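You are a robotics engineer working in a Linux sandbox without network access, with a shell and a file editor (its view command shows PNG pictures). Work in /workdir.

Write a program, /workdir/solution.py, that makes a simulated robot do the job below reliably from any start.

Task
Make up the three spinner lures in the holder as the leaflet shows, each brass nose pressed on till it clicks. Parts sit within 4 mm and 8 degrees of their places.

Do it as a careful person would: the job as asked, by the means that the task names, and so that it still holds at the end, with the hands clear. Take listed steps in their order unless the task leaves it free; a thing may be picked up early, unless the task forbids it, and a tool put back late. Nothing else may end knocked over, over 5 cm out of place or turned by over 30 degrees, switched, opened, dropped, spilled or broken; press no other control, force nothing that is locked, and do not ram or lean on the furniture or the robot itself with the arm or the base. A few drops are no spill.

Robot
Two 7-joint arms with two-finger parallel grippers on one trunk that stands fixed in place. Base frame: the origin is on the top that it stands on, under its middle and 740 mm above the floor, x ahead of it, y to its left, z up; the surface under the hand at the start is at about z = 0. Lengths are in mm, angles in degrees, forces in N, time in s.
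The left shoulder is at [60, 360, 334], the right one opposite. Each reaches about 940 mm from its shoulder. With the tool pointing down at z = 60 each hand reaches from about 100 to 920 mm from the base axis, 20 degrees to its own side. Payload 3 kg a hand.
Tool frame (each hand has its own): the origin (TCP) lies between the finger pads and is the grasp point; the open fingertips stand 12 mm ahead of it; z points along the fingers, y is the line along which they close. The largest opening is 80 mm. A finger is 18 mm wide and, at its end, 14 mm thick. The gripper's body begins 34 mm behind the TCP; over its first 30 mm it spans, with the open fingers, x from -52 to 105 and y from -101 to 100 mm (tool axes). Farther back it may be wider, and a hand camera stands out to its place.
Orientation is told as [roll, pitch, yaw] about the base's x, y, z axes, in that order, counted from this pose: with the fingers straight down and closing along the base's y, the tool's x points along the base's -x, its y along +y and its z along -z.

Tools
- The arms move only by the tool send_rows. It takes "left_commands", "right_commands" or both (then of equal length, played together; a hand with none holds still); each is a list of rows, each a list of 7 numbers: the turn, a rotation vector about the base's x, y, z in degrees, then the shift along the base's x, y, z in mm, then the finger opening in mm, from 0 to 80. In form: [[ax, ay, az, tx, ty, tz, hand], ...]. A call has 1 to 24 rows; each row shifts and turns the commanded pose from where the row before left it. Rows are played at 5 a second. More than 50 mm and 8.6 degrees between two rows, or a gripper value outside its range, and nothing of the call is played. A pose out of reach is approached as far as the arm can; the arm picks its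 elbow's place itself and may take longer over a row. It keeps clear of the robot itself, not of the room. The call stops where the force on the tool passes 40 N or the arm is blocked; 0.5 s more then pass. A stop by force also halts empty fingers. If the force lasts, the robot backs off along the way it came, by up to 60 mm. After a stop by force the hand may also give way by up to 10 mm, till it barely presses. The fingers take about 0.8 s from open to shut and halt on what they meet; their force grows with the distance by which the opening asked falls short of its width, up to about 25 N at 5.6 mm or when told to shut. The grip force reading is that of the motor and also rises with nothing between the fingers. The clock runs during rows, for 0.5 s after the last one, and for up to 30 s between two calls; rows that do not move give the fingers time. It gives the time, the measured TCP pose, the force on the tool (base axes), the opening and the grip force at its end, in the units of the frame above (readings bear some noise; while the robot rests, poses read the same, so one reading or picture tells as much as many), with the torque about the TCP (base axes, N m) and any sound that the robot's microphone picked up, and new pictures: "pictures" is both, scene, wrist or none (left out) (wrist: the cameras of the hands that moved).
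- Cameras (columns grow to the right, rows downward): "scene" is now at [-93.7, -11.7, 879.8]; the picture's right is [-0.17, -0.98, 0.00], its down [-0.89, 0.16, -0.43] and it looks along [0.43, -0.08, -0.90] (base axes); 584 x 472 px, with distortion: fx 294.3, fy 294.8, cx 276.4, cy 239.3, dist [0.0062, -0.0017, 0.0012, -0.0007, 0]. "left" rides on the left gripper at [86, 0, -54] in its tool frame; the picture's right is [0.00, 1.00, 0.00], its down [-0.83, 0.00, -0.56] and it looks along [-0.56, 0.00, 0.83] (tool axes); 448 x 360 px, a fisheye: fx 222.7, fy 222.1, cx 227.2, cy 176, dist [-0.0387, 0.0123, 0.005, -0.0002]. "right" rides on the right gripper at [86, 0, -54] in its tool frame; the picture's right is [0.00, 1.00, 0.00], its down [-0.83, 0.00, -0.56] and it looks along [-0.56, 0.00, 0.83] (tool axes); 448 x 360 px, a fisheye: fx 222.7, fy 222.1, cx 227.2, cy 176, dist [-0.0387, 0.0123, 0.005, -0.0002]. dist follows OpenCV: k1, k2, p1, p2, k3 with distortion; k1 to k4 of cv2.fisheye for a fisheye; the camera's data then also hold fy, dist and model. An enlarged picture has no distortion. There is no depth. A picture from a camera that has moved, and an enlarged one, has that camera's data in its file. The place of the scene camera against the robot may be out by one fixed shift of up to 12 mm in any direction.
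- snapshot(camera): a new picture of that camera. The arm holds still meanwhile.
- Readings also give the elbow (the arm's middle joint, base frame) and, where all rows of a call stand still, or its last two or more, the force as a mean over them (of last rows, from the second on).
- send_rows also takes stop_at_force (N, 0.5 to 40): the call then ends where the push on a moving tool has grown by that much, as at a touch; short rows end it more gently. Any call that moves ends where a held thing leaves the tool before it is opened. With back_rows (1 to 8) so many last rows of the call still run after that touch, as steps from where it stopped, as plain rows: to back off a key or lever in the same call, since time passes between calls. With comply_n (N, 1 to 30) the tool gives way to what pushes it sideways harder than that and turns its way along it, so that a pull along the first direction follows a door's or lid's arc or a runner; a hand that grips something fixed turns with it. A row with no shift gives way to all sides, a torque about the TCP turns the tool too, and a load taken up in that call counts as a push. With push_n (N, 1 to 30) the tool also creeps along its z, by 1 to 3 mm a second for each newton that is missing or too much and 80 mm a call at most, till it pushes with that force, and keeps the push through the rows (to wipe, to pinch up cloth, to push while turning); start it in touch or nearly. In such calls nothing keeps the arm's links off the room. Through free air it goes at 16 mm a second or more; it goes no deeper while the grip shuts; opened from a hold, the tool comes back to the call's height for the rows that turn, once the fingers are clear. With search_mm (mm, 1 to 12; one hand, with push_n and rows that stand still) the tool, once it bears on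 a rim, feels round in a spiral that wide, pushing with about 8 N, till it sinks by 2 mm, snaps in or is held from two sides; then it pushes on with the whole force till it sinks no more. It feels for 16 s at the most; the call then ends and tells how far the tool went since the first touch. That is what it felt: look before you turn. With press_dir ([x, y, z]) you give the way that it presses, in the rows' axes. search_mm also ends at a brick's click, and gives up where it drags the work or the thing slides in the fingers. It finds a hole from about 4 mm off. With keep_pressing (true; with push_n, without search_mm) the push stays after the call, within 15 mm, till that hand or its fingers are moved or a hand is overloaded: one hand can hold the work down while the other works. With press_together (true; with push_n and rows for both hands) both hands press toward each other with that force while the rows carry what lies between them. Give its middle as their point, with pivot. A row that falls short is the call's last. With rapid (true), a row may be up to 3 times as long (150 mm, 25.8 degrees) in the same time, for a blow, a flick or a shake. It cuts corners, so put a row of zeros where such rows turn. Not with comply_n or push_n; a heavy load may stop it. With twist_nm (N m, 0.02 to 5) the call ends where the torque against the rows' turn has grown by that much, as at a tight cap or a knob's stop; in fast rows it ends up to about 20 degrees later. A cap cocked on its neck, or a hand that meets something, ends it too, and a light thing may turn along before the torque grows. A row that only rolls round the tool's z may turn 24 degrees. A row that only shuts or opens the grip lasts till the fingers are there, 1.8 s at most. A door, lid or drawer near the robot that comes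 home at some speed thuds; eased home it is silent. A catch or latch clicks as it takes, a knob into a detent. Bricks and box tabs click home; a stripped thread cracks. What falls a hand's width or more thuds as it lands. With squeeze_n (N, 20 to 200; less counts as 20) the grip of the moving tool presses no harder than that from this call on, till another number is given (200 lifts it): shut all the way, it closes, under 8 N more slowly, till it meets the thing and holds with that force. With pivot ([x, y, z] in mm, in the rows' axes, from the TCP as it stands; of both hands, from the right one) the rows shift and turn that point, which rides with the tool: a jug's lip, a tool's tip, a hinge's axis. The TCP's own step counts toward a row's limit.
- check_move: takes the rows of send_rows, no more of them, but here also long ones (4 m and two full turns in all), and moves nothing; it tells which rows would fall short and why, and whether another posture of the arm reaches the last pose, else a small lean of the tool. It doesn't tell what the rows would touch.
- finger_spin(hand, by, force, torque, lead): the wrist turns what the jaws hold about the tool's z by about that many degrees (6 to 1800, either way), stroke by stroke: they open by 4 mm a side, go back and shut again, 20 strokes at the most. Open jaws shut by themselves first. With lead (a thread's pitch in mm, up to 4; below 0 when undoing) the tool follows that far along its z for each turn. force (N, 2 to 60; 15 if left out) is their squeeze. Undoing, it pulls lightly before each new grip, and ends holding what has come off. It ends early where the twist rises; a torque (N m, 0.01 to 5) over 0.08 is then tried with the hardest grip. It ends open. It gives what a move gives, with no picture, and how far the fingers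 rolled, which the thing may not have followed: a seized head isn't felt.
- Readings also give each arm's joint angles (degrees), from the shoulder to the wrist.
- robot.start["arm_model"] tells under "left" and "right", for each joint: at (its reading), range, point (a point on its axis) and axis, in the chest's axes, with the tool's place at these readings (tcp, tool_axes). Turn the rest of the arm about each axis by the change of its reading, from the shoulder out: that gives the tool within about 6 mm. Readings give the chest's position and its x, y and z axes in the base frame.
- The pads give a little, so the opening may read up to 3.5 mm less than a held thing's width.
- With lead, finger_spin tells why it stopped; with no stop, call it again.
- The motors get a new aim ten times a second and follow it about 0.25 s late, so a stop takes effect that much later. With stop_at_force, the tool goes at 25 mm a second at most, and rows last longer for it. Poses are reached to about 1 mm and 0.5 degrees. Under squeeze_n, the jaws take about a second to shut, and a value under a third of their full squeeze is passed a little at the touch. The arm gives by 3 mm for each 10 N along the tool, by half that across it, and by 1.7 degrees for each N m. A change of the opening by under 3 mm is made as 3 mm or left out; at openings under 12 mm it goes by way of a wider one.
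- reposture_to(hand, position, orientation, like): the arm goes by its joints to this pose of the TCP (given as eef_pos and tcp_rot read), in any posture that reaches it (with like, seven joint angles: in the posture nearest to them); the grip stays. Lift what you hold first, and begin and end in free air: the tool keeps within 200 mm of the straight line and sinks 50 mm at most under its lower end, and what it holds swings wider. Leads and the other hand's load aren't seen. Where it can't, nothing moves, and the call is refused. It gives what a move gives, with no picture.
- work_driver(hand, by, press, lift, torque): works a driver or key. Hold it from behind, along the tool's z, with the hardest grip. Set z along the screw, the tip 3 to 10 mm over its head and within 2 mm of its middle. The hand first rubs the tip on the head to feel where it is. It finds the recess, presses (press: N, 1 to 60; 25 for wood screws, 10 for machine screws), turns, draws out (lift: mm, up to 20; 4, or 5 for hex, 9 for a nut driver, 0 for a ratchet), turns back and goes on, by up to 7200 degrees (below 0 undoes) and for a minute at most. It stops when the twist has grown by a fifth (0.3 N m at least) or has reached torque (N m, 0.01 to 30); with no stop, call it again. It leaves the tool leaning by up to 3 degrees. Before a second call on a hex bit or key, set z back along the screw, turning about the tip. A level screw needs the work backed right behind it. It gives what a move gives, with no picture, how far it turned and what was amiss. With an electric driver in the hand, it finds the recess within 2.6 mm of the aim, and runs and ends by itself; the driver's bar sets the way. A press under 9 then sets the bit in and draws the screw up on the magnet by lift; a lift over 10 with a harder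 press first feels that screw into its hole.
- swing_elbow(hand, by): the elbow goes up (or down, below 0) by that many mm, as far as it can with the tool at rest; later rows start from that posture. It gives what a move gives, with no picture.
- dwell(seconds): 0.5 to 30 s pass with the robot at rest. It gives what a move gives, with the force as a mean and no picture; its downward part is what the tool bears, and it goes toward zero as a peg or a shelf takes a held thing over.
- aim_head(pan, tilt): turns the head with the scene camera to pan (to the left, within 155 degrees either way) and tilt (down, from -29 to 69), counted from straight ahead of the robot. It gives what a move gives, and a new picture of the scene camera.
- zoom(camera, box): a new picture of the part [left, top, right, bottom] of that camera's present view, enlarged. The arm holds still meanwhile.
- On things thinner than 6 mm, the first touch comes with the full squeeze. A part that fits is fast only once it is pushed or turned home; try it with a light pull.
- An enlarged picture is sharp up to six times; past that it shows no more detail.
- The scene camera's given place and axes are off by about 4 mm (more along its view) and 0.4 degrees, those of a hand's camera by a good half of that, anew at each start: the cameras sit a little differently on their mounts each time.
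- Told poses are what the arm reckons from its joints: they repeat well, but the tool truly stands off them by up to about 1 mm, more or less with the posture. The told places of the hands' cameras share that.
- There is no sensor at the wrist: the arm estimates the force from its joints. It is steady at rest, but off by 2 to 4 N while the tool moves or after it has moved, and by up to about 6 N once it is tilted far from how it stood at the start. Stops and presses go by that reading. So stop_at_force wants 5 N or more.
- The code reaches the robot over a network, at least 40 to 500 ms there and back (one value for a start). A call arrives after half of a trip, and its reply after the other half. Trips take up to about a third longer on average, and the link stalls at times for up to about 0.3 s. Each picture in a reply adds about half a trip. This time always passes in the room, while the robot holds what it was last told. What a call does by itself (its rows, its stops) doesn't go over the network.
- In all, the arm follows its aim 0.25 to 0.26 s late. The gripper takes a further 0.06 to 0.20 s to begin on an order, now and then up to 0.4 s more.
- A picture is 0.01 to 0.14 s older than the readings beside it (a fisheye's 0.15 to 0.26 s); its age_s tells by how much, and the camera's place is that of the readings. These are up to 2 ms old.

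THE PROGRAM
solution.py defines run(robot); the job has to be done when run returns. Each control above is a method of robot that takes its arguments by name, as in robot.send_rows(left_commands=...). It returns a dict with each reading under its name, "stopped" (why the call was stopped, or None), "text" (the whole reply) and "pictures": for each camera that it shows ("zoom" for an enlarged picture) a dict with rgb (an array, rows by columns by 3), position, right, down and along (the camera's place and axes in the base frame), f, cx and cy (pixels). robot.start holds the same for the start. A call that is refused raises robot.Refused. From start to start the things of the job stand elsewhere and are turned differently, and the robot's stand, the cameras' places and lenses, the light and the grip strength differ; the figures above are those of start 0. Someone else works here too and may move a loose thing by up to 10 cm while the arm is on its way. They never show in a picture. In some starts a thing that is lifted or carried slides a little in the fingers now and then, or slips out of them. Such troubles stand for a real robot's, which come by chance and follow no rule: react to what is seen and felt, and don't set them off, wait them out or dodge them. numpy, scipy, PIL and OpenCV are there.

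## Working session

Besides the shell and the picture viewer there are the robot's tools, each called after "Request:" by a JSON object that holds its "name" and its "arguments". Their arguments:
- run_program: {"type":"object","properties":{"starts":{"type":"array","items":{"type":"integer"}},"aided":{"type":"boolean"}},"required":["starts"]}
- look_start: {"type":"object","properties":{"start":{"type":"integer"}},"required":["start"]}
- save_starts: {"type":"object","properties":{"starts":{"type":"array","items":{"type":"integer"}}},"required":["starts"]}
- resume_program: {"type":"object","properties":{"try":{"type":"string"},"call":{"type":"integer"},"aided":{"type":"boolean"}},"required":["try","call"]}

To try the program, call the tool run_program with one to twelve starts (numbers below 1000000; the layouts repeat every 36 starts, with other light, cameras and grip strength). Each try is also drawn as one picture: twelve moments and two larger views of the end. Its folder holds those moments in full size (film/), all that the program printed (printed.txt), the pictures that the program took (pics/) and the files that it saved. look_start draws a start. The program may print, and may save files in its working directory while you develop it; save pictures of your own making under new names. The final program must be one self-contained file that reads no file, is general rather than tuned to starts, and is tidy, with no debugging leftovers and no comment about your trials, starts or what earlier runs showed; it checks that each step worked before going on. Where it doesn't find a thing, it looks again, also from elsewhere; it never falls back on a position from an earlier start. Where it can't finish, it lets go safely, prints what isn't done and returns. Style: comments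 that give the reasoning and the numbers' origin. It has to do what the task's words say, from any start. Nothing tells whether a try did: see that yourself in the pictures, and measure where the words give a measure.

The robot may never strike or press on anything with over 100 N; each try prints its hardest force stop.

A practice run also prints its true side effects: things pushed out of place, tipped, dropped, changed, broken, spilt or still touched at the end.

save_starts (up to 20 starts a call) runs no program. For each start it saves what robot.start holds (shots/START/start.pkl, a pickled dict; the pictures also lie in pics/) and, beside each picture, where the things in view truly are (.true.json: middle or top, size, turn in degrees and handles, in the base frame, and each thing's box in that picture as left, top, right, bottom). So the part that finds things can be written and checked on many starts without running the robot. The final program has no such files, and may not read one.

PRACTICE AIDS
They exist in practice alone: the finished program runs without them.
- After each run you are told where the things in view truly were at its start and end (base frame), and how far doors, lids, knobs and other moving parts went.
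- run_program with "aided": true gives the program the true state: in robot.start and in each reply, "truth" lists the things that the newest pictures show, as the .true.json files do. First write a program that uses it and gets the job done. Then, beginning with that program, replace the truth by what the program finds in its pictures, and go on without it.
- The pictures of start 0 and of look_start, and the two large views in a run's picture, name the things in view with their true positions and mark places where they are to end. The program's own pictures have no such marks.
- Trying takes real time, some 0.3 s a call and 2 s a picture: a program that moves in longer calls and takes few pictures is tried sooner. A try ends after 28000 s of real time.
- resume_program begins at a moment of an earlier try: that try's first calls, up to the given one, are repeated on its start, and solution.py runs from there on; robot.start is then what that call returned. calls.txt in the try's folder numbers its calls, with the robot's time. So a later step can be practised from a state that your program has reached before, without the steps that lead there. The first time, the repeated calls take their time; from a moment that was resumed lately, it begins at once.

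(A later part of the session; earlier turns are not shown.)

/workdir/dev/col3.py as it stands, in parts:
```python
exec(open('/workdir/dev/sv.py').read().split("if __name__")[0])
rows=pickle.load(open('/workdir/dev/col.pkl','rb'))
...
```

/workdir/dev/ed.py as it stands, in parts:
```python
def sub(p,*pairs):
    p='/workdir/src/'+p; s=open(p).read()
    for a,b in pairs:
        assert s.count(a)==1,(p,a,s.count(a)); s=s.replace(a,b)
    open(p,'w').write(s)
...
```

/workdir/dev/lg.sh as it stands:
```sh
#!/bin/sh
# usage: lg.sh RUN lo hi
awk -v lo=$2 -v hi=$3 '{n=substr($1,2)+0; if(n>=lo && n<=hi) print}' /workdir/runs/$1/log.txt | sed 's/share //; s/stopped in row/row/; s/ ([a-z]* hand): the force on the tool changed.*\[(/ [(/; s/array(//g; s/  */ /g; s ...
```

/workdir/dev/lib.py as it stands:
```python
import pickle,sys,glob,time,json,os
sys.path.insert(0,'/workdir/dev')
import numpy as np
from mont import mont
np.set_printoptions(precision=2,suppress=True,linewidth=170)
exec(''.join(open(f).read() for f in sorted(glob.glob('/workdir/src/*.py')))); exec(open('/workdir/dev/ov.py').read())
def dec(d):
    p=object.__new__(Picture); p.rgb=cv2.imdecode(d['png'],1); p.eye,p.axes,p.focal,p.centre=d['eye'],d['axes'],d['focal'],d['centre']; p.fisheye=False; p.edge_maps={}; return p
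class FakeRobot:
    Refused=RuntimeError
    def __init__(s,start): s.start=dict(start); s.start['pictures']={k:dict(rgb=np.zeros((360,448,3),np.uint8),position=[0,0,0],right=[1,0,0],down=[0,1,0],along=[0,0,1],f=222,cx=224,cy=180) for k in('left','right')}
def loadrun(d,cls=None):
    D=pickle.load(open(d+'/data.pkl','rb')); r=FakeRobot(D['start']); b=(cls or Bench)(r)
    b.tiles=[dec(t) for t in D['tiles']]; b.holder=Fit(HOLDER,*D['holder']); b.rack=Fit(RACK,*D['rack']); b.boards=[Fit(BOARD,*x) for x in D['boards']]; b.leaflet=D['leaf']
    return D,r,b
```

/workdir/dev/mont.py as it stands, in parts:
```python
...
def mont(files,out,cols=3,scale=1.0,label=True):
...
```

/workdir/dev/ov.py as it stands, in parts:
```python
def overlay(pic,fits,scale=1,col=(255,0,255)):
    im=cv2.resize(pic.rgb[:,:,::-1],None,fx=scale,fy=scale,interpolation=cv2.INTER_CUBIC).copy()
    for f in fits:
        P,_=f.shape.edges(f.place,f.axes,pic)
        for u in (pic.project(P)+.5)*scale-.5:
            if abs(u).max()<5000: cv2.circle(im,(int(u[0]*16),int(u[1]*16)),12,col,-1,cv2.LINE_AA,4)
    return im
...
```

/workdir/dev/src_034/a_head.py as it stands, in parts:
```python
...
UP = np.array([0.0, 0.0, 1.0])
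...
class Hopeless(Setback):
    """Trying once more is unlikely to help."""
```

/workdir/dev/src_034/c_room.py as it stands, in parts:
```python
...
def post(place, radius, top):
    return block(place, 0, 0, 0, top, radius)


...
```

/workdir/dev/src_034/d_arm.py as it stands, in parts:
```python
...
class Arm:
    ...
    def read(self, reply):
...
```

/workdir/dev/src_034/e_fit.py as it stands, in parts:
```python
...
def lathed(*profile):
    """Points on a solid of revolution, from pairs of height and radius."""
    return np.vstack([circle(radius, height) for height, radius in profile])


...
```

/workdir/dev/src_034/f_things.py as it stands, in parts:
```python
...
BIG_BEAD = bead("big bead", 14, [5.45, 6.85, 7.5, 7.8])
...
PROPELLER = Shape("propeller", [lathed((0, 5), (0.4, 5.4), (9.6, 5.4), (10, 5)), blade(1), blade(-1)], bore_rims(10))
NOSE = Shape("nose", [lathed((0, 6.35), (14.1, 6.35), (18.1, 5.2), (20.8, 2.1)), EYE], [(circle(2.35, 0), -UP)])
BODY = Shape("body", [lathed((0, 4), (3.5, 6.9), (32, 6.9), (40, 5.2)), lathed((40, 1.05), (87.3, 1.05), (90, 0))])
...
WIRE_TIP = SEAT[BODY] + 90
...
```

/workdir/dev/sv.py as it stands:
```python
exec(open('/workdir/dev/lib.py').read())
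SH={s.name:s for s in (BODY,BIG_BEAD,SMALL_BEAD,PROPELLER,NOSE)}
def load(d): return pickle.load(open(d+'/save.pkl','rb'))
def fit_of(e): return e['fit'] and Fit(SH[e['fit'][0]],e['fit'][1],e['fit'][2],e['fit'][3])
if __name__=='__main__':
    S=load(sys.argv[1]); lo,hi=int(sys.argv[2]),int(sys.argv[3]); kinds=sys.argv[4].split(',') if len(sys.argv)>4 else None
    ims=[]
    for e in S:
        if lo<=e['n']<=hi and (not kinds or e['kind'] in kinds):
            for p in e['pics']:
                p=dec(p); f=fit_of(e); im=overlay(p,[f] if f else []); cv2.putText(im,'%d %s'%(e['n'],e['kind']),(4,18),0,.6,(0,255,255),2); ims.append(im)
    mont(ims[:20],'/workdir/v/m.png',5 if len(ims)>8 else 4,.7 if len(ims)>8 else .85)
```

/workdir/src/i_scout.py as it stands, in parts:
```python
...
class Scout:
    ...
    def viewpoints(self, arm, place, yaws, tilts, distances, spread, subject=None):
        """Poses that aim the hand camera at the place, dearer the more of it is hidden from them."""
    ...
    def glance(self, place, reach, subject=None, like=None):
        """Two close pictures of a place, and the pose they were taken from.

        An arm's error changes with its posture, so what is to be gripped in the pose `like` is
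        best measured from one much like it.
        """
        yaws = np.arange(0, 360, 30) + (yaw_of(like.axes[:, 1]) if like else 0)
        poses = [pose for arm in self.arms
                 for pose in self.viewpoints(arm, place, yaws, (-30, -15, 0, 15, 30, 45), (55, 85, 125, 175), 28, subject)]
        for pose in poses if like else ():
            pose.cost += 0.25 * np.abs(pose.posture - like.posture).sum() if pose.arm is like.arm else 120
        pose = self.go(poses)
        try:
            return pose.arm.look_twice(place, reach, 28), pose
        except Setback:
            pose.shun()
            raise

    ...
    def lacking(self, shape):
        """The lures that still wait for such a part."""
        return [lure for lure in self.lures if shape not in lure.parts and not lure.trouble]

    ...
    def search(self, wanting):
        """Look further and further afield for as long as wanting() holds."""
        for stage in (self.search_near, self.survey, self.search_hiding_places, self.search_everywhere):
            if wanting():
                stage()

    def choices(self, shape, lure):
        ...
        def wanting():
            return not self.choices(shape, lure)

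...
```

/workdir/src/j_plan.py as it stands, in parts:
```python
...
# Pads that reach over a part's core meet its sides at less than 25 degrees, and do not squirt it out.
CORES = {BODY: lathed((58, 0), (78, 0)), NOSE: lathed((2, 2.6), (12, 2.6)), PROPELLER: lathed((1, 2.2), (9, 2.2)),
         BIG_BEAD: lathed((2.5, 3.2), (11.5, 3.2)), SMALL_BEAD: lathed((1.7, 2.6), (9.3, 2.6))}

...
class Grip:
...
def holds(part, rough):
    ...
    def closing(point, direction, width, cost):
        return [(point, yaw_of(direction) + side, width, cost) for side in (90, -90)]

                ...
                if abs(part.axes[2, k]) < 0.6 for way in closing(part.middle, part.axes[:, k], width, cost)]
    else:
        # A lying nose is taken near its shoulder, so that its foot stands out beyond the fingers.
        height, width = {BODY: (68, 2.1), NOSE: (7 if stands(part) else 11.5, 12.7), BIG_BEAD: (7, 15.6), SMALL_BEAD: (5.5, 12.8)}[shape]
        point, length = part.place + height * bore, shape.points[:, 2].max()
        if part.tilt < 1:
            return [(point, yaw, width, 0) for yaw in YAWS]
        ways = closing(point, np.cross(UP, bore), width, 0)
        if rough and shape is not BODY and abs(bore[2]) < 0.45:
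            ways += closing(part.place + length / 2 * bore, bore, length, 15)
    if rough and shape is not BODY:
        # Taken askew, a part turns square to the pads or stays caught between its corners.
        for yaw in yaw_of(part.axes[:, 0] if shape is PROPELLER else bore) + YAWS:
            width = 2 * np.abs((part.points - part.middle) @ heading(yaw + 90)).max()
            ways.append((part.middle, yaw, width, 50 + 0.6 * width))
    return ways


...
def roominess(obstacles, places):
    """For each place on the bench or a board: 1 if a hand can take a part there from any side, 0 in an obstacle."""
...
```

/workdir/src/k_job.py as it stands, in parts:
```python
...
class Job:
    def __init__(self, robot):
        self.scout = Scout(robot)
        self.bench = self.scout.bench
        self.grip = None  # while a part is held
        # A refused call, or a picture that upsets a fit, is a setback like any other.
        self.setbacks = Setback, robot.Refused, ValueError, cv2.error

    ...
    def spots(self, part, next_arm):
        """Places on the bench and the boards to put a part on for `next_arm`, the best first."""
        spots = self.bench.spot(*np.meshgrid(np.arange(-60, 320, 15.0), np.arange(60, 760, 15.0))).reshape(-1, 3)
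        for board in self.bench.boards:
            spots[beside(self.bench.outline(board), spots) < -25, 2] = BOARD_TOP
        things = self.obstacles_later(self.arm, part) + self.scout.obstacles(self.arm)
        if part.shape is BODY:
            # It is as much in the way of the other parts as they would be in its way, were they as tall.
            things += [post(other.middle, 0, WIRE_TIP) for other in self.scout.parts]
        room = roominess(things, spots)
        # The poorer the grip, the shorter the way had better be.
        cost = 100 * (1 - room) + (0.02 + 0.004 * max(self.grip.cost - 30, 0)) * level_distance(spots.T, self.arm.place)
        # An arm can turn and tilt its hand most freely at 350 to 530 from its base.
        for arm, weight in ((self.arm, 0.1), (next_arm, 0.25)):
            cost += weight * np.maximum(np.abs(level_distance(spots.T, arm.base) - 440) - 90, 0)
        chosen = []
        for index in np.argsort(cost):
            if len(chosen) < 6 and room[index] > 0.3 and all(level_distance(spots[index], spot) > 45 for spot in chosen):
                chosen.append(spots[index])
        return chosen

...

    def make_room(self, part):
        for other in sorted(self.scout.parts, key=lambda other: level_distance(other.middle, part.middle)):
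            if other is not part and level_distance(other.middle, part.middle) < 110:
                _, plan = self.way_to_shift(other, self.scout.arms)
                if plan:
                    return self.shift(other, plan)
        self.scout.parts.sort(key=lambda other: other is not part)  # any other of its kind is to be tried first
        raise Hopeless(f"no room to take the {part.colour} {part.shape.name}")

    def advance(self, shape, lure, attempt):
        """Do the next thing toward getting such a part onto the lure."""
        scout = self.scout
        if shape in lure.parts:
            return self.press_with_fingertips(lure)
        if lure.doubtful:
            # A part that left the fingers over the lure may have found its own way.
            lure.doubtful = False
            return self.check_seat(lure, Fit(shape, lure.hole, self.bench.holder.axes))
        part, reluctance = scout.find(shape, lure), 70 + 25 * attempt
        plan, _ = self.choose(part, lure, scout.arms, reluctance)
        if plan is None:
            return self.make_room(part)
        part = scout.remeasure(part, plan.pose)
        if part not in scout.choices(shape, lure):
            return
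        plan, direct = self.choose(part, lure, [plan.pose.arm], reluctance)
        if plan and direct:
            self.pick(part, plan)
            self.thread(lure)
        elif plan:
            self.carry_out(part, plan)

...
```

View /workdir/v/m.png

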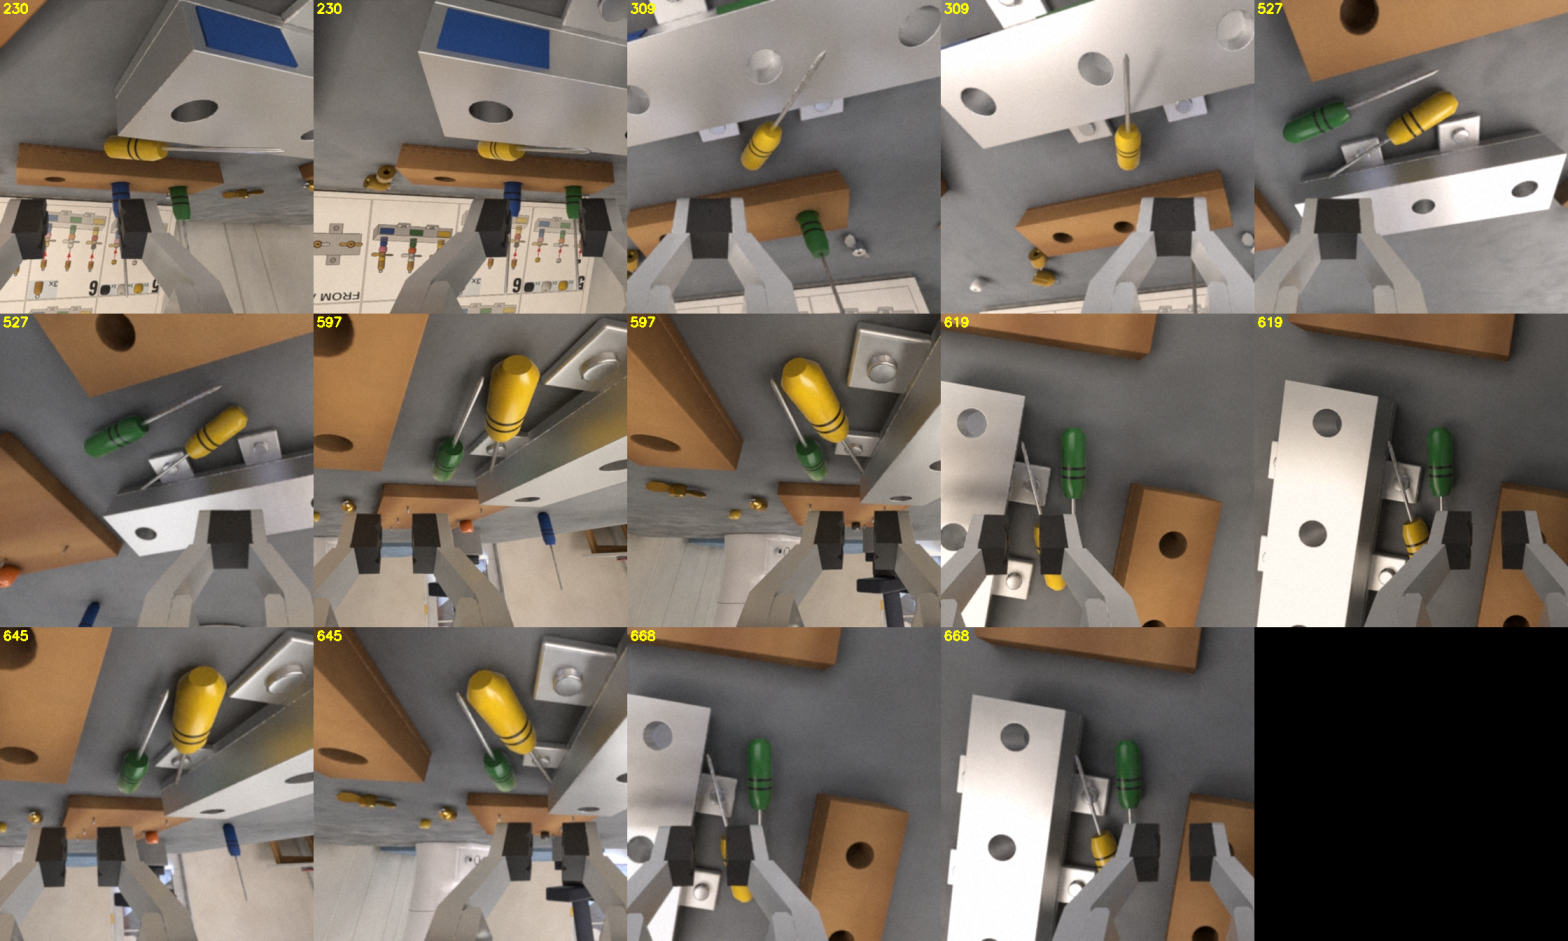

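```bash
cd /workdir; python - <<'EOF'
exec(open('/workdir/dev/ed.py').read())
sub('i_scout.py',
("""        poses = [pose for arm in self.arms
                 for pose in self.viewpoints(arm, place, yaws, (-30, -15, 0, 15, 30, 45), (55, 85, 125, 175), 28, subject)]
""",
"""        distances = (125, 175) if reach > 60 else (55, 85, 125, 175)  # from nearer, the fingers hide part of a wide field
        poses = [pose for arm in self.arms
                 for pose in self.viewpoints(arm, place, yaws, (-30, -15, 0, 15, 30, 45), distances, 28, subject)]
"""),
("if shape not in lure.parts and not lure.trouble]","if shape not in lure.parts]"),
("""        if wanting():
            raise Hopeless(""","""        if wanting():
            self.unsure = []
            raise Hopeless("""),
)
sub('j_plan.py',
("""CORES = {BODY: lathed((58, 0), (78, 0)), NOSE: lathed((2, 2.6), (12, 2.6)), PROPELLER: lathed((1, 2.2), (9, 2.2)),
         BIG_BEAD""",
"""CORES = {BODY: lathed(*((z, 2.8 * (z < 40)) for z in range(8, 88, 10))),
         NOSE: lathed((2, 2.6), (12, 2.6)), PROPELLER: lathed((1, 2.2), (9, 2.2)),
         BIG_BEAD"""),
("""        if rough and shape is not BODY and abs(bore[2]) < 0.45:
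            ways += closing(part.place + length / 2 * bore, bore, length, 15)
""",
"""        if rough and shape is BODY:
            for height, width in ((10, 13.8), (25, 13.8), (54, 2.1), (80, 2.1)):
                ways += closing(part.place + height * bore, np.cross(UP, bore), width, 10)
        elif rough and abs(bore[2]) < 0.45:
            ways += closing(part.place + length / 2 * bore, bore, length, 15)
"""))
sub('k_job.py',
("""        self.grip = None  # while a part is held
""",
"""        self.grip = None     # while a part is held
        self.hemmed = None   # the part that room was last made for
"""),
("""        room = roominess(things, spots)
""",
"""        if self.hemmed:
            things.append(post(self.hemmed.middle, 110, WIRE_TIP))
        room = roominess(things, spots)
"""),
("""    def make_room(self, part):
""",
"""    def make_room(self, part):
        self.hemmed = part
"""))
EOF
grep -n "hemmed" src/k_job.py
```

```text
17:        self.hemmed = None   # the part that room was last made for
76:        if self.hemmed:
77:            things.append(post(self.hemmed.middle, 110, WIRE_TIP))
442:        self.hemmed = part
```

```bash
cd /workdir; python - <<'EOF'
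exec(open('/workdir/dev/ed.py').read())
sub('k_job.py',
("post(self.hemmed.middle, 110, WIRE_TIP)","post(self.hemmed.middle, 70, WIRE_TIP)"),
("# the part that room was last made for","# while room is being made for a part"),
("""        scout = self.scout
        if shape in lure.parts:
""","""        scout, self.hemmed = self.scout, None
        if shape in lure.parts:
"""))
EOF
./mk.sh dev/hook.py dev/x_drop.py
```

```text
(no output)
```

Request:
{"name": "run_program", "arguments": {"starts": [253,254,255], "aided": true}}

```text
start 253: the program ran to its end; ended at 730 s after 442 calls; force stops 0; side effects: none; picture: runs/035_start253/film.png
truly, at the start (base frame, mm): yellow lure body middle [494.0, -199.0, 49.0], turned -45.0 degrees; big red bead middle [455.0, -350.0, 19.0], turned -17.0 degrees; gold propeller middle [105.0, -2.0, 5.0], turned 46.0 degrees; small black bead middle [172.0, -45.0, 18.0], turned 133.0 degrees; green lure body middle [420.0, -126.0, 49.0], turned -45.0 degrees; big orange bead middle [179.0, -90.0, 19.0], turned -21.0 degrees; silver propeller middle [444.0, -40.0, 5.0], turned -109.0 degrees; small white bead middle [653.0, -256.0, 6.0], turned 120.0 degrees; blue lure body middle [457.0, -163.0, 49.0], turned -45.0 degrees; big pink bead middle [486.0, -423.0, 19.0], turned -138.0 degrees; gold propeller middle [369.0, 1.0, 5.0], turned -176.0 degrees; small yellow bead middle [281.0, 68.0, 6.0], turned 34.0 degrees; brass nose middle [601.0, -193.0, 7.0], turned 84.0 degrees; brass nose middle [237.0, 32.0, 6.0], turned 65.0 degrees; brass nose middle [566.0, -208.0, 7.0], turned 24.0 degrees; leaflet middle [668.0, -30.0, 133.0], turned -47.0 degrees
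truly, at the end (base frame, mm): yellow lure body middle [304.0, -177.0, 51.0], turned 164.0 degrees; big red bead middle [455.0, -350.0, 19.0], turned -17.0 degrees; gold propeller middle [105.0, -2.0, 5.0], turned 46.0 degrees; green lure body middle [347.0, -220.0, 51.0], turned -46.0 degrees; big orange bead middle [179.0, -90.0, 19.0], turned -21.0 degrees; silver propeller middle [444.0, -40.0, 5.0], turned -109.0 degrees; small white bead middle [653.0, -256.0, 6.0], turned 120.0 degrees; blue lure body middle [389.0, -262.0, 51.0], turned -55.0 degrees; big pink bead middle [486.0, -423.0, 19.0], turned -138.0 degrees; gold propeller middle [369.0, 1.0, 5.0], turned -176.0 degrees; brass nose middle [601.0, -193.0, 7.0], turned 84.0 degrees; brass nose middle [237.0, 32.0, 6.0], turned 65.0 degrees; brass nose middle [566.0, -208.0, 7.0], turned 24.0 degrees
the body is not in the fingers
the body has not come up with the hand
the body is not in the fingers
the body is not in the fingers
CAP

start 254: the program ran to its end; ended at 668 s after 422 calls; force stops 0; side effects: none; picture: runs/035_start254/film.png
truly, at the start (base frame, mm): yellow lure body middle [410.0, 89.0, 49.0], turned -103.0 degrees; big red bead middle [262.0, -62.0, 7.0], turned 144.0 degrees; gold propeller middle [559.0, 182.0, 5.0], turned 55.0 degrees; small black bead middle [569.0, 129.0, 6.0], turned -139.0 degrees; green lure body middle [433.0, 190.0, 49.0], turned -103.0 degrees; big orange bead middle [421.0, 412.0, 7.0], turned -176.0 degrees; silver propeller middle [361.0, -55.0, 5.0], turned 77.0 degrees; blue lure body middle [422.0, 140.0, 49.0], turned -103.0 degrees; big pink bead middle [305.0, -42.0, 7.0], turned 86.0 degrees; gold propeller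 middle [410.0, 334.0, 5.0], turned -21.0 degrees; small yellow bead middle [615.0, 455.0, 6.0], turned -115.0 degrees; brass nose middle [371.0, 7.0, 7.0], turned 29.0 degrees; brass nose middle [543.0, 493.0, 7.0], turned -69.0 degrees; brass nose middle [480.0, 45.0, 7.0], turned -105.0 degrees; leaflet middle [621.0, -10.0, 133.0], turned -131.0 degrees; bead board middle [548.0, 350.0, 9.0], turned -135.0 degrees
truly, at the end (base frame, mm): yellow lure body middle [389.0, 262.0, 51.0], turned -53.0 degrees; big red bead middle [262.0, -62.0, 7.0], turned 144.0 degrees; gold propeller middle [559.0, 182.0, 5.0], turned 55.0 degrees; small black bead middle [569.0, 129.0, 6.0], turned -139.0 degrees; green lure body middle [347.0, 219.0, 51.0], turned -14.0 degrees; big orange bead middle [421.0, 412.0, 7.0], turned -176.0 degrees; silver propeller middle [361.0, -55.0, 5.0], turned 77.0 degrees; small white bead middle [195.0, 266.0, 6.0], turned 169.0 degrees; blue lure body middle [304.0, 177.0, 51.0], turned 149.0 degrees; big pink bead middle [305.0, -42.0, 7.0], turned 86.0 degrees; gold propeller middle [410.0, 334.0, 5.0], turned -21.0 degrees; brass nose middle [371.0, 7.0, 7.0], turned 29.0 degrees; brass nose middle [543.0, 493.0, 7.0], turned -69.0 degrees; brass nose middle [480.0, 45.0, 7.0], turned -105.0 degrees
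the body is not in the fingers
the body is not in the fingers
the body is not in the fingers
CAP

start 255: the program ran to its end; ended at 834 s after 469 calls; force stops 0; side effects: none; picture: runs/035_start255/film.png
truly, at the start (base frame, mm): yellow lure body middle [477.0, -181.0, 49.0], turned -46.0 degrees; big red bead middle [557.0, -218.0, 7.0], turned 47.0 degrees; gold propeller middle [211.0, 140.0, 5.0], turned -19.0 degrees; green lure body middle [405.0, -106.0, 49.0], turned -46.0 degrees; big orange bead middle [326.0, 22.0, 7.0], turned -94.0 degrees; silver propeller middle [454.0, -467.0, 17.0], turned 178.0 degrees; small white bead middle [596.0, -249.0, 6.0], turned 115.0 degrees; blue lure body middle [441.0, -144.0, 49.0], turned -46.0 degrees; big pink bead middle [687.0, -339.0, 7.0], turned 70.0 degrees; gold propeller middle [492.0, -116.0, 5.0], turned 122.0 degrees; small yellow bead middle [252.0, -229.0, 6.0], turned 18.0 degrees; brass nose middle [493.0, -524.0, 19.0], turned 62.0 degrees; brass nose middle [371.0, -186.0, 6.0], turned -51.0 degrees; brass nose middle [330.0, -283.0, 7.0], turned 106.0 degrees; leaflet middle [645.0, -57.0, 133.0], turned -49.0 degrees; bead board middle [484.0, -440.0, 9.0], turned -79.0 degrees
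truly, at the end (base frame, mm): yellow lure body middle [494.0, -166.0, 25.0], turned -60.0 degrees; big red bead middle [557.0, -218.0, 7.0], turned 47.0 degrees; gold propeller middle [211.0, 140.0, 5.0], turned -19.0 degrees; green lure body middle [347.0, -219.0, 51.0], turned -13.0 degrees; big orange bead middle [326.0, 22.0, 7.0], turned -94.0 degrees; silver propeller middle [454.0, -467.0, 17.0], turned 178.0 degrees; small white bead middle [596.0, -249.0, 6.0], turned 115.0 degrees; blue lure body middle [425.0, -182.0, 7.0], turned 53.0 degrees; big pink bead middle [687.0, -339.0, 7.0], turned 70.0 degrees; gold propeller middle [492.0, -116.0, 5.0], turned 122.0 degrees; brass nose middle [493.0, -524.0, 19.0], turned 62.0 degrees; brass nose middle [371.0, -186.0, 6.0], turned -51.0 degrees; brass nose middle [330.0, -283.0, 7.0], turned 106.0 degrees
the body is not in the fingers
the yellow body is nowhere to be seen
the yellow body is nowhere to be seen
the body is not in the fingers
the green body is nowhere to be seen
the body is no longer where it was
the body is not in the fingers
the body is no longer where it was
no room to take the blue body
no room to take the blue body
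CAP
```

```bash
cd /workdir; grep -n "DROP" runs/035_start255/log.txt | cut -c1-100; dev/lg.sh 035_start255 170 800 200 | grep -v "up share\| up 0\|shift?"
```

```text
31:[162 280s] DROP at [ 458.7 -184.9  131.4] share 0.10
59:[247 421s] DROP at [ 352.1 -210.9  124.9] share 0.92
118:[444 771s] DROP at [ 404.9 -241.8  122.7] share 0.70
[177 306s] inspect right nw [204 456.] None 4s
[187 328s] inspect left nw [256 440.] blue body 0.59 at [523.3 -124.25 52.36] tilt 102.6 yaw -59 | ('blue lure body', [60.28, 57.75, -6.46]), 0) 5s
[187 328s] SURVEY
[199 340s] HIDING []
[199 340s] SWEEP 6
[199 340s] SWEEP 15
[199 340s] PRINT the yellow body is nowhere to be seen
[206 356s] inspect left nw [211 362.] green body 0.89 at [404.66 -106.84 4 ] tilt 0 yaw -0 | ('green lure body', [-0.34, -0.84, 0 ]), 0) 1s
[211 362s] inspect left nw [210 413.] blue body 0.90 at [440.68 -144.42 4 ] tilt 0 yaw -0 | ('blue lure body', [-0.32, -0.42, 0 ]), 0) 1s
[217 371s] inspect left nw [287 439.] blue body 0.62 at [512.78 -84.62 39.09] tilt 103.3 yaw 141 | ('lure body rack', [104.56, 30.34, 19.75]), 0) 4s
[217 371s] SWEEP 0
[217 371s] SURVEY
[229 382s] HIDING []
[229 382s] SWEEP 6
[229 382s] SWEEP 15
[229 382s] PRINT the yellow body is nowhere to be seen
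[229 382s] choose True (14.1, 'left cost 7 room 15 yaw -210 tilt 0 at [404.66 -106.84 72 ] q [54 24 -0 121 0 35 -156.]') 1s
[236 401s] inspect left nw [211 362.] green body 0.90 at [404.34 -106.76 4 ] tilt 0 yaw -0 | ('green lure body', [-0.66, -0.76, 0 ]), 0) 1s
[236 401s] choose True (14.1, 'left cost 7 room 15 yaw -210 tilt -0 at [404.34 -106.76 72 ] q [54 24 -0 121 0 35 -156.]') 0s
[236 401s] pick body 14.1 left cost 7 room 15 yaw -210 tilt -0 at [404.34 -106.76 72 ] q [54 24 -0 121 0 35 -156.]
[245 417s] in hand green body 0.86 at [405.18 -107.33 43.28] tilt 0.1 yaw -0 | ('green lure body', [0.24, -0.4 , 0.28]), 0) moved [-0.03 0.06 -0.08] gap 1.4 fitted
[245 417s] gap 1.4 held [0.65 0.08 68.12]
[247 421s] DROP at [352.1 -210.9 124.9] 0.92
[249 424s] PRINT the body is not in the fingers
[250 425s] stopped: row 2 (left hand): the held thing left the tool; the commanded pose is now the [('left', [351.6, -211.0, 142.4], [0.5, 0.4, 0.0])]
[250 425s] SWEEP 1
[257 432s] inspect left nw [202 454.] None 4s
[262 444s] inspect left nw [100 386.] None 4s
[262 444s] SURVEY
[281 471s] up None
[281 471s] inspect left nw [210 360.] None 1s
[288 480s] up None
[288 480s] inspect left nw [209 464.] None 1s
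[293 488s] inspect left nw [202 468.] None 4s
[298 499s] inspect left nw [106 414.] None 4s
[298 499s] HIDING ['body']
[298 499s] SWEEP 6
[313 526s] inspect right nw [110 398.] None 5s
[318 538s] inspect right nw [196 456.] yellow body 0.87 at [460.42 -185.25 18 ] tilt 0 yaw 1 | ('yellow lure body', [0.42, -0.25, 0 ]), 0) 5s
[318 538s] SWEEP 15
[318 538s] PRINT the green body is nowhere to be seen
[323 549s] inspect right nw [209 414.] blue body 0.86 at [441.59 -143.91 4 ] tilt 0 yaw -0 | ('blue lure body', [0.59, 0.09, 0 ]), 0) 1s
[333 567s] inspect left nw [304 442.] None 4s
[333 567s] PRINT the body is no longer where it was
[333 567s] SWEEP 1
[340 584s] SURVEY
[359 610s] up None
[359 610s] inspect right nw [210 360.] None 1s
[365 621s] up None
[365 621s] inspect right nw [209 464.] None 1s
[370 629s] inspect right nw [106 414.] green body 0.82 at [352.37 -210.62 24 ] tilt 0 yaw 171 | ('green lure body', [-0.63, 0.38, 0 ]), 0) 4s
[370 629s] choose False (14.1, 'left cost 11 room 15 yaw -90 tilt -12 at [352.37 -210.62 92 ] q [63 28 -0 115 12 27 -38.]') 1s
[380 652s] inspect left nw [100 398.] green body 0.83 at [352.4 -212.61 24 ] tilt 0 yaw -0 | ('green lure body', [-0.6 , -1.61, 0 ]), 0) 1s
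[380 652s] choose False (14.1, 'left cost 11 room 15 yaw -90 tilt -12 at [352.4 -212.61 92 ] q [63 28 -0 115 12 27 -38.]') 1s
[380 652s] pick body 14.1 left cost 11 room 15 yaw -90 tilt -12 at [352.4 -212.61 92 ] q [63 28 -0 115 12 27 -38.]
[389 669s] in hand green body 0.86 at [352.29 -211.77 64.52] tilt 0.2 yaw 0 | ('green lure body', [-0.8 , -1.85, -0.48]), 0) moved [0.18 0.07 0.36] gap 1.4 fitted
[389 669s] gap 1.4 held [14.04 0.07 66.11]
[393 682s] let go at [223.2 -52.4 80.4] F [1.2 1.2 -1 ] gap 1.4 tilt -12 part [223.03 -52.07 12.82] tilt 0
[395 686s] choose True (14.1, 'left cost 10 room 15 yaw -255 tilt -12 at [223.08 -52.2 80 ] q [69 10 0 140 -2 42 -185.]') 1s
[400 692s] inspect left nw [121 195.] green body 0.78 at [223.1 -52.78 12 ] tilt 0 yaw -0 | ('green lure body', [-0.9 , 0.22, 0 ]), 0) 1s
[400 692s] choose True (14.1, 'left cost 10 room 15 yaw -255 tilt -12 at [223.1 -52.78 80 ] q [69 10 0 140 -2 42 -185.]') 0s
[400 692s] pick body 14.1 left cost 10 room 15 yaw -255 tilt -12 at [223.1 -52.78 80 ] q [69 10 0 140 -2 42 -185.]
[409 708s] in hand green body 0.74 at [223.26 -52.14 51.96] tilt 0.1 yaw -0 | ('green lure body', [-0.68, -0.17, -0.04]), 0) moved [0.02 0.07 0.34] gap 1.4 fitted
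[409 708s] gap 1.4 held [13.45 0.02 66.9 ]
[415 719s] entry [0.14 0.14 0 ] left [61 30 1 116 -11 23 27.] tilt -12
[417 721s] in hand green body 0.86 at [345.5 -219.16 35.7 ] tilt 0.2 yaw -150 | ('green lure body', [-0.57, -1.28, -0.3 ]), 0) moved [0.08 0.02 -0.06] gap 1.4 fitted
[422 733s] let go at [346 -219.3 74.4] F [2.1 1.7 -0.2] gap 1.4 tilt -12 part [346.52 -219.54 6.2 ] tilt 0
[428 740s] upright green body 0.88 at [346.37 -219.28 6.13] tilt 0.1 yaw -150 | ('green lure body', [-0.67, -0.33, 0.13]), 0)
[428 740s] PRINT green lure: green body in place
[428 740s] choose True (14.1, 'left cost 16 room 9.2 yaw -75 tilt -12 at [441.59 -143.91 72 ] q [53 29 -0 117 12 23 -32.]') 1s
[433 749s] inspect left nw [210 414.] blue body 0.86 at [440.79 -145.04 4 ] tilt 0 yaw -0 | ('blue lure body', [-0.21, -1.04, 0 ]), 0) 1s
[433 749s] choose True (14.1, 'left cost 17 room 8.5 yaw -75 tilt -12 at [440.79 -145.04 72 ] q [53 29 -0 117 12 23 -32.]') 0s
[433 749s] pick body 14.1 left cost 17 room 8.5 yaw -75 tilt -12 at [440.79 -145.04 72 ] q [53 29 -0 117 12 23 -32.]
[440 763s] in hand blue body 0.84 at [440.79 -145.06 43.13] tilt 0.3 yaw -0 | ('blue lure body', [-0.36, -1.19, 0.13]), 0) moved [0.12 0.19 0.25] gap 1.4 fitted
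[440 763s] gap 1.4 held [14.4 0.27 66.42]
[444 771s] DROP at [404.9 -241.8 122.7] 0.70
[446 775s] PRINT the body is not in the fingers
[447 777s] SWEEP 1
[460 800s] inspect right nw [172 456.] blue body 0.81 at [460.58 -208.95 6.9 ] tilt 90 yaw 53 | ('blue lure body', [-0.32, 0.18, -0.1 ]), 90) 6s
[460 800s] choose True None 1s
[460 800s] PRINT moving the yellow body to where there is more room
[465 814s] up None
[465 814s] inspect right nw [195 457.] None 1s
[465 814s] PRINT the body is no longer where it was
[465 814s] choose True None 1s
[465 814s] PRINT no room to take the blue body
[465 814s] choose True None 1s
[465 814s] PRINT no room to take the blue body
[469 834s] CAP
[469 834s] cpu 152 MB 309
```

View /workdir/runs/035_start255/film.png

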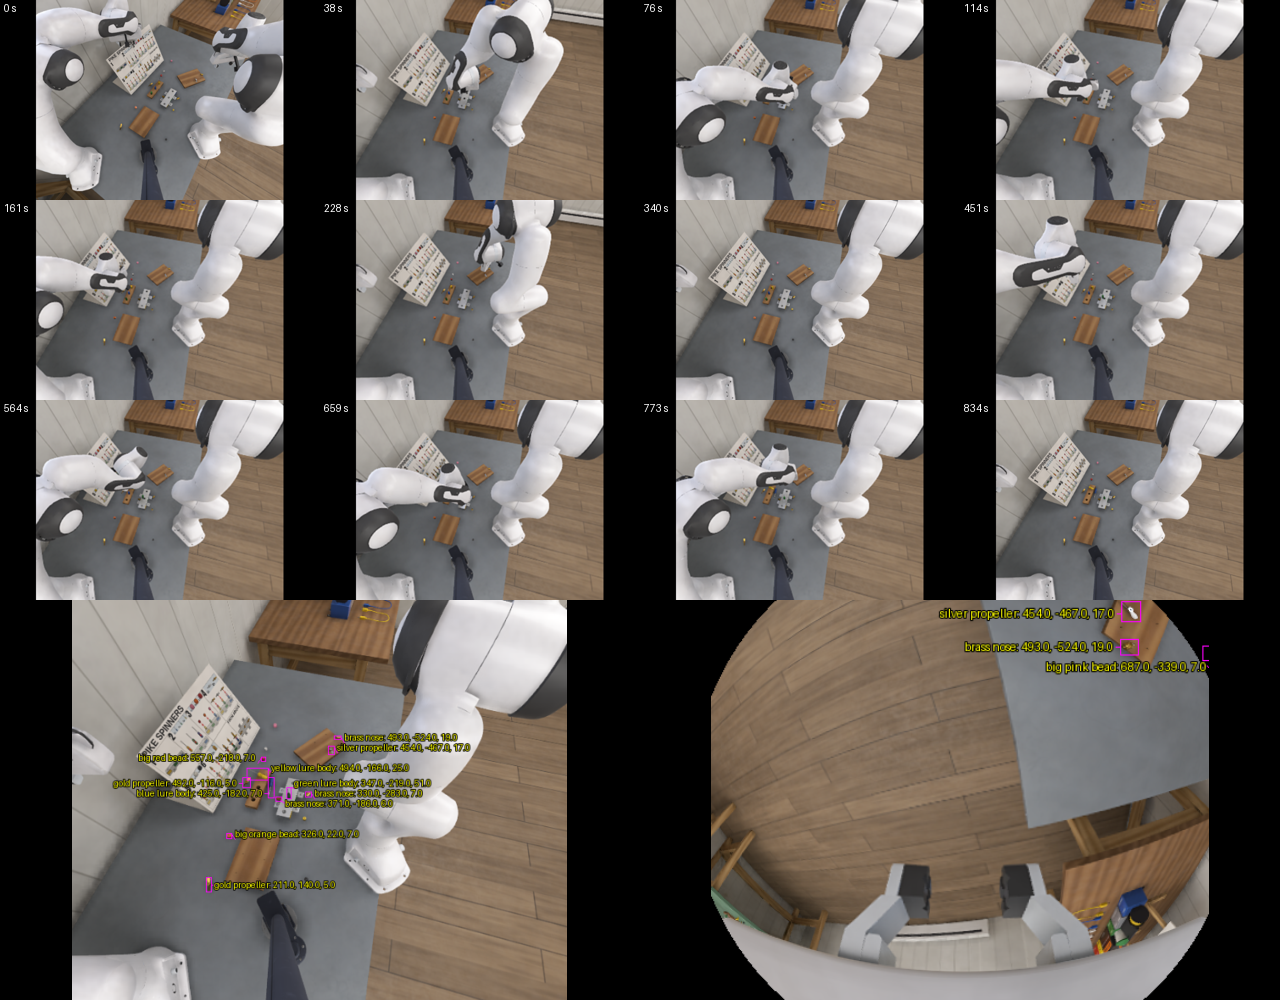

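```bash
cd /workdir; cat > dev/t_body.py <<'EOF'
exec(open('/workdir/dev/sv.py').read().split("if __name__")[0])
S=load('/workdir/runs/035_start255'); ims=[]
for e in S:
    if e['kind']=='inspect' and e['n'] in (177,187,217,257,262,293,298,313):
        for p in e['pics']:
            p=dec(p); f=fit_of(e); im=overlay(p,[f] if f else []); cv2.putText(im,str(e['n']),(4,18),0,.6,(0,255,255),2); ims.append(im)
mont(ims,'/workdir/v/m.png',4,.85)
EOF
rm -f v/m.png; python dev/t_body.py
```

```text
(no output)
```

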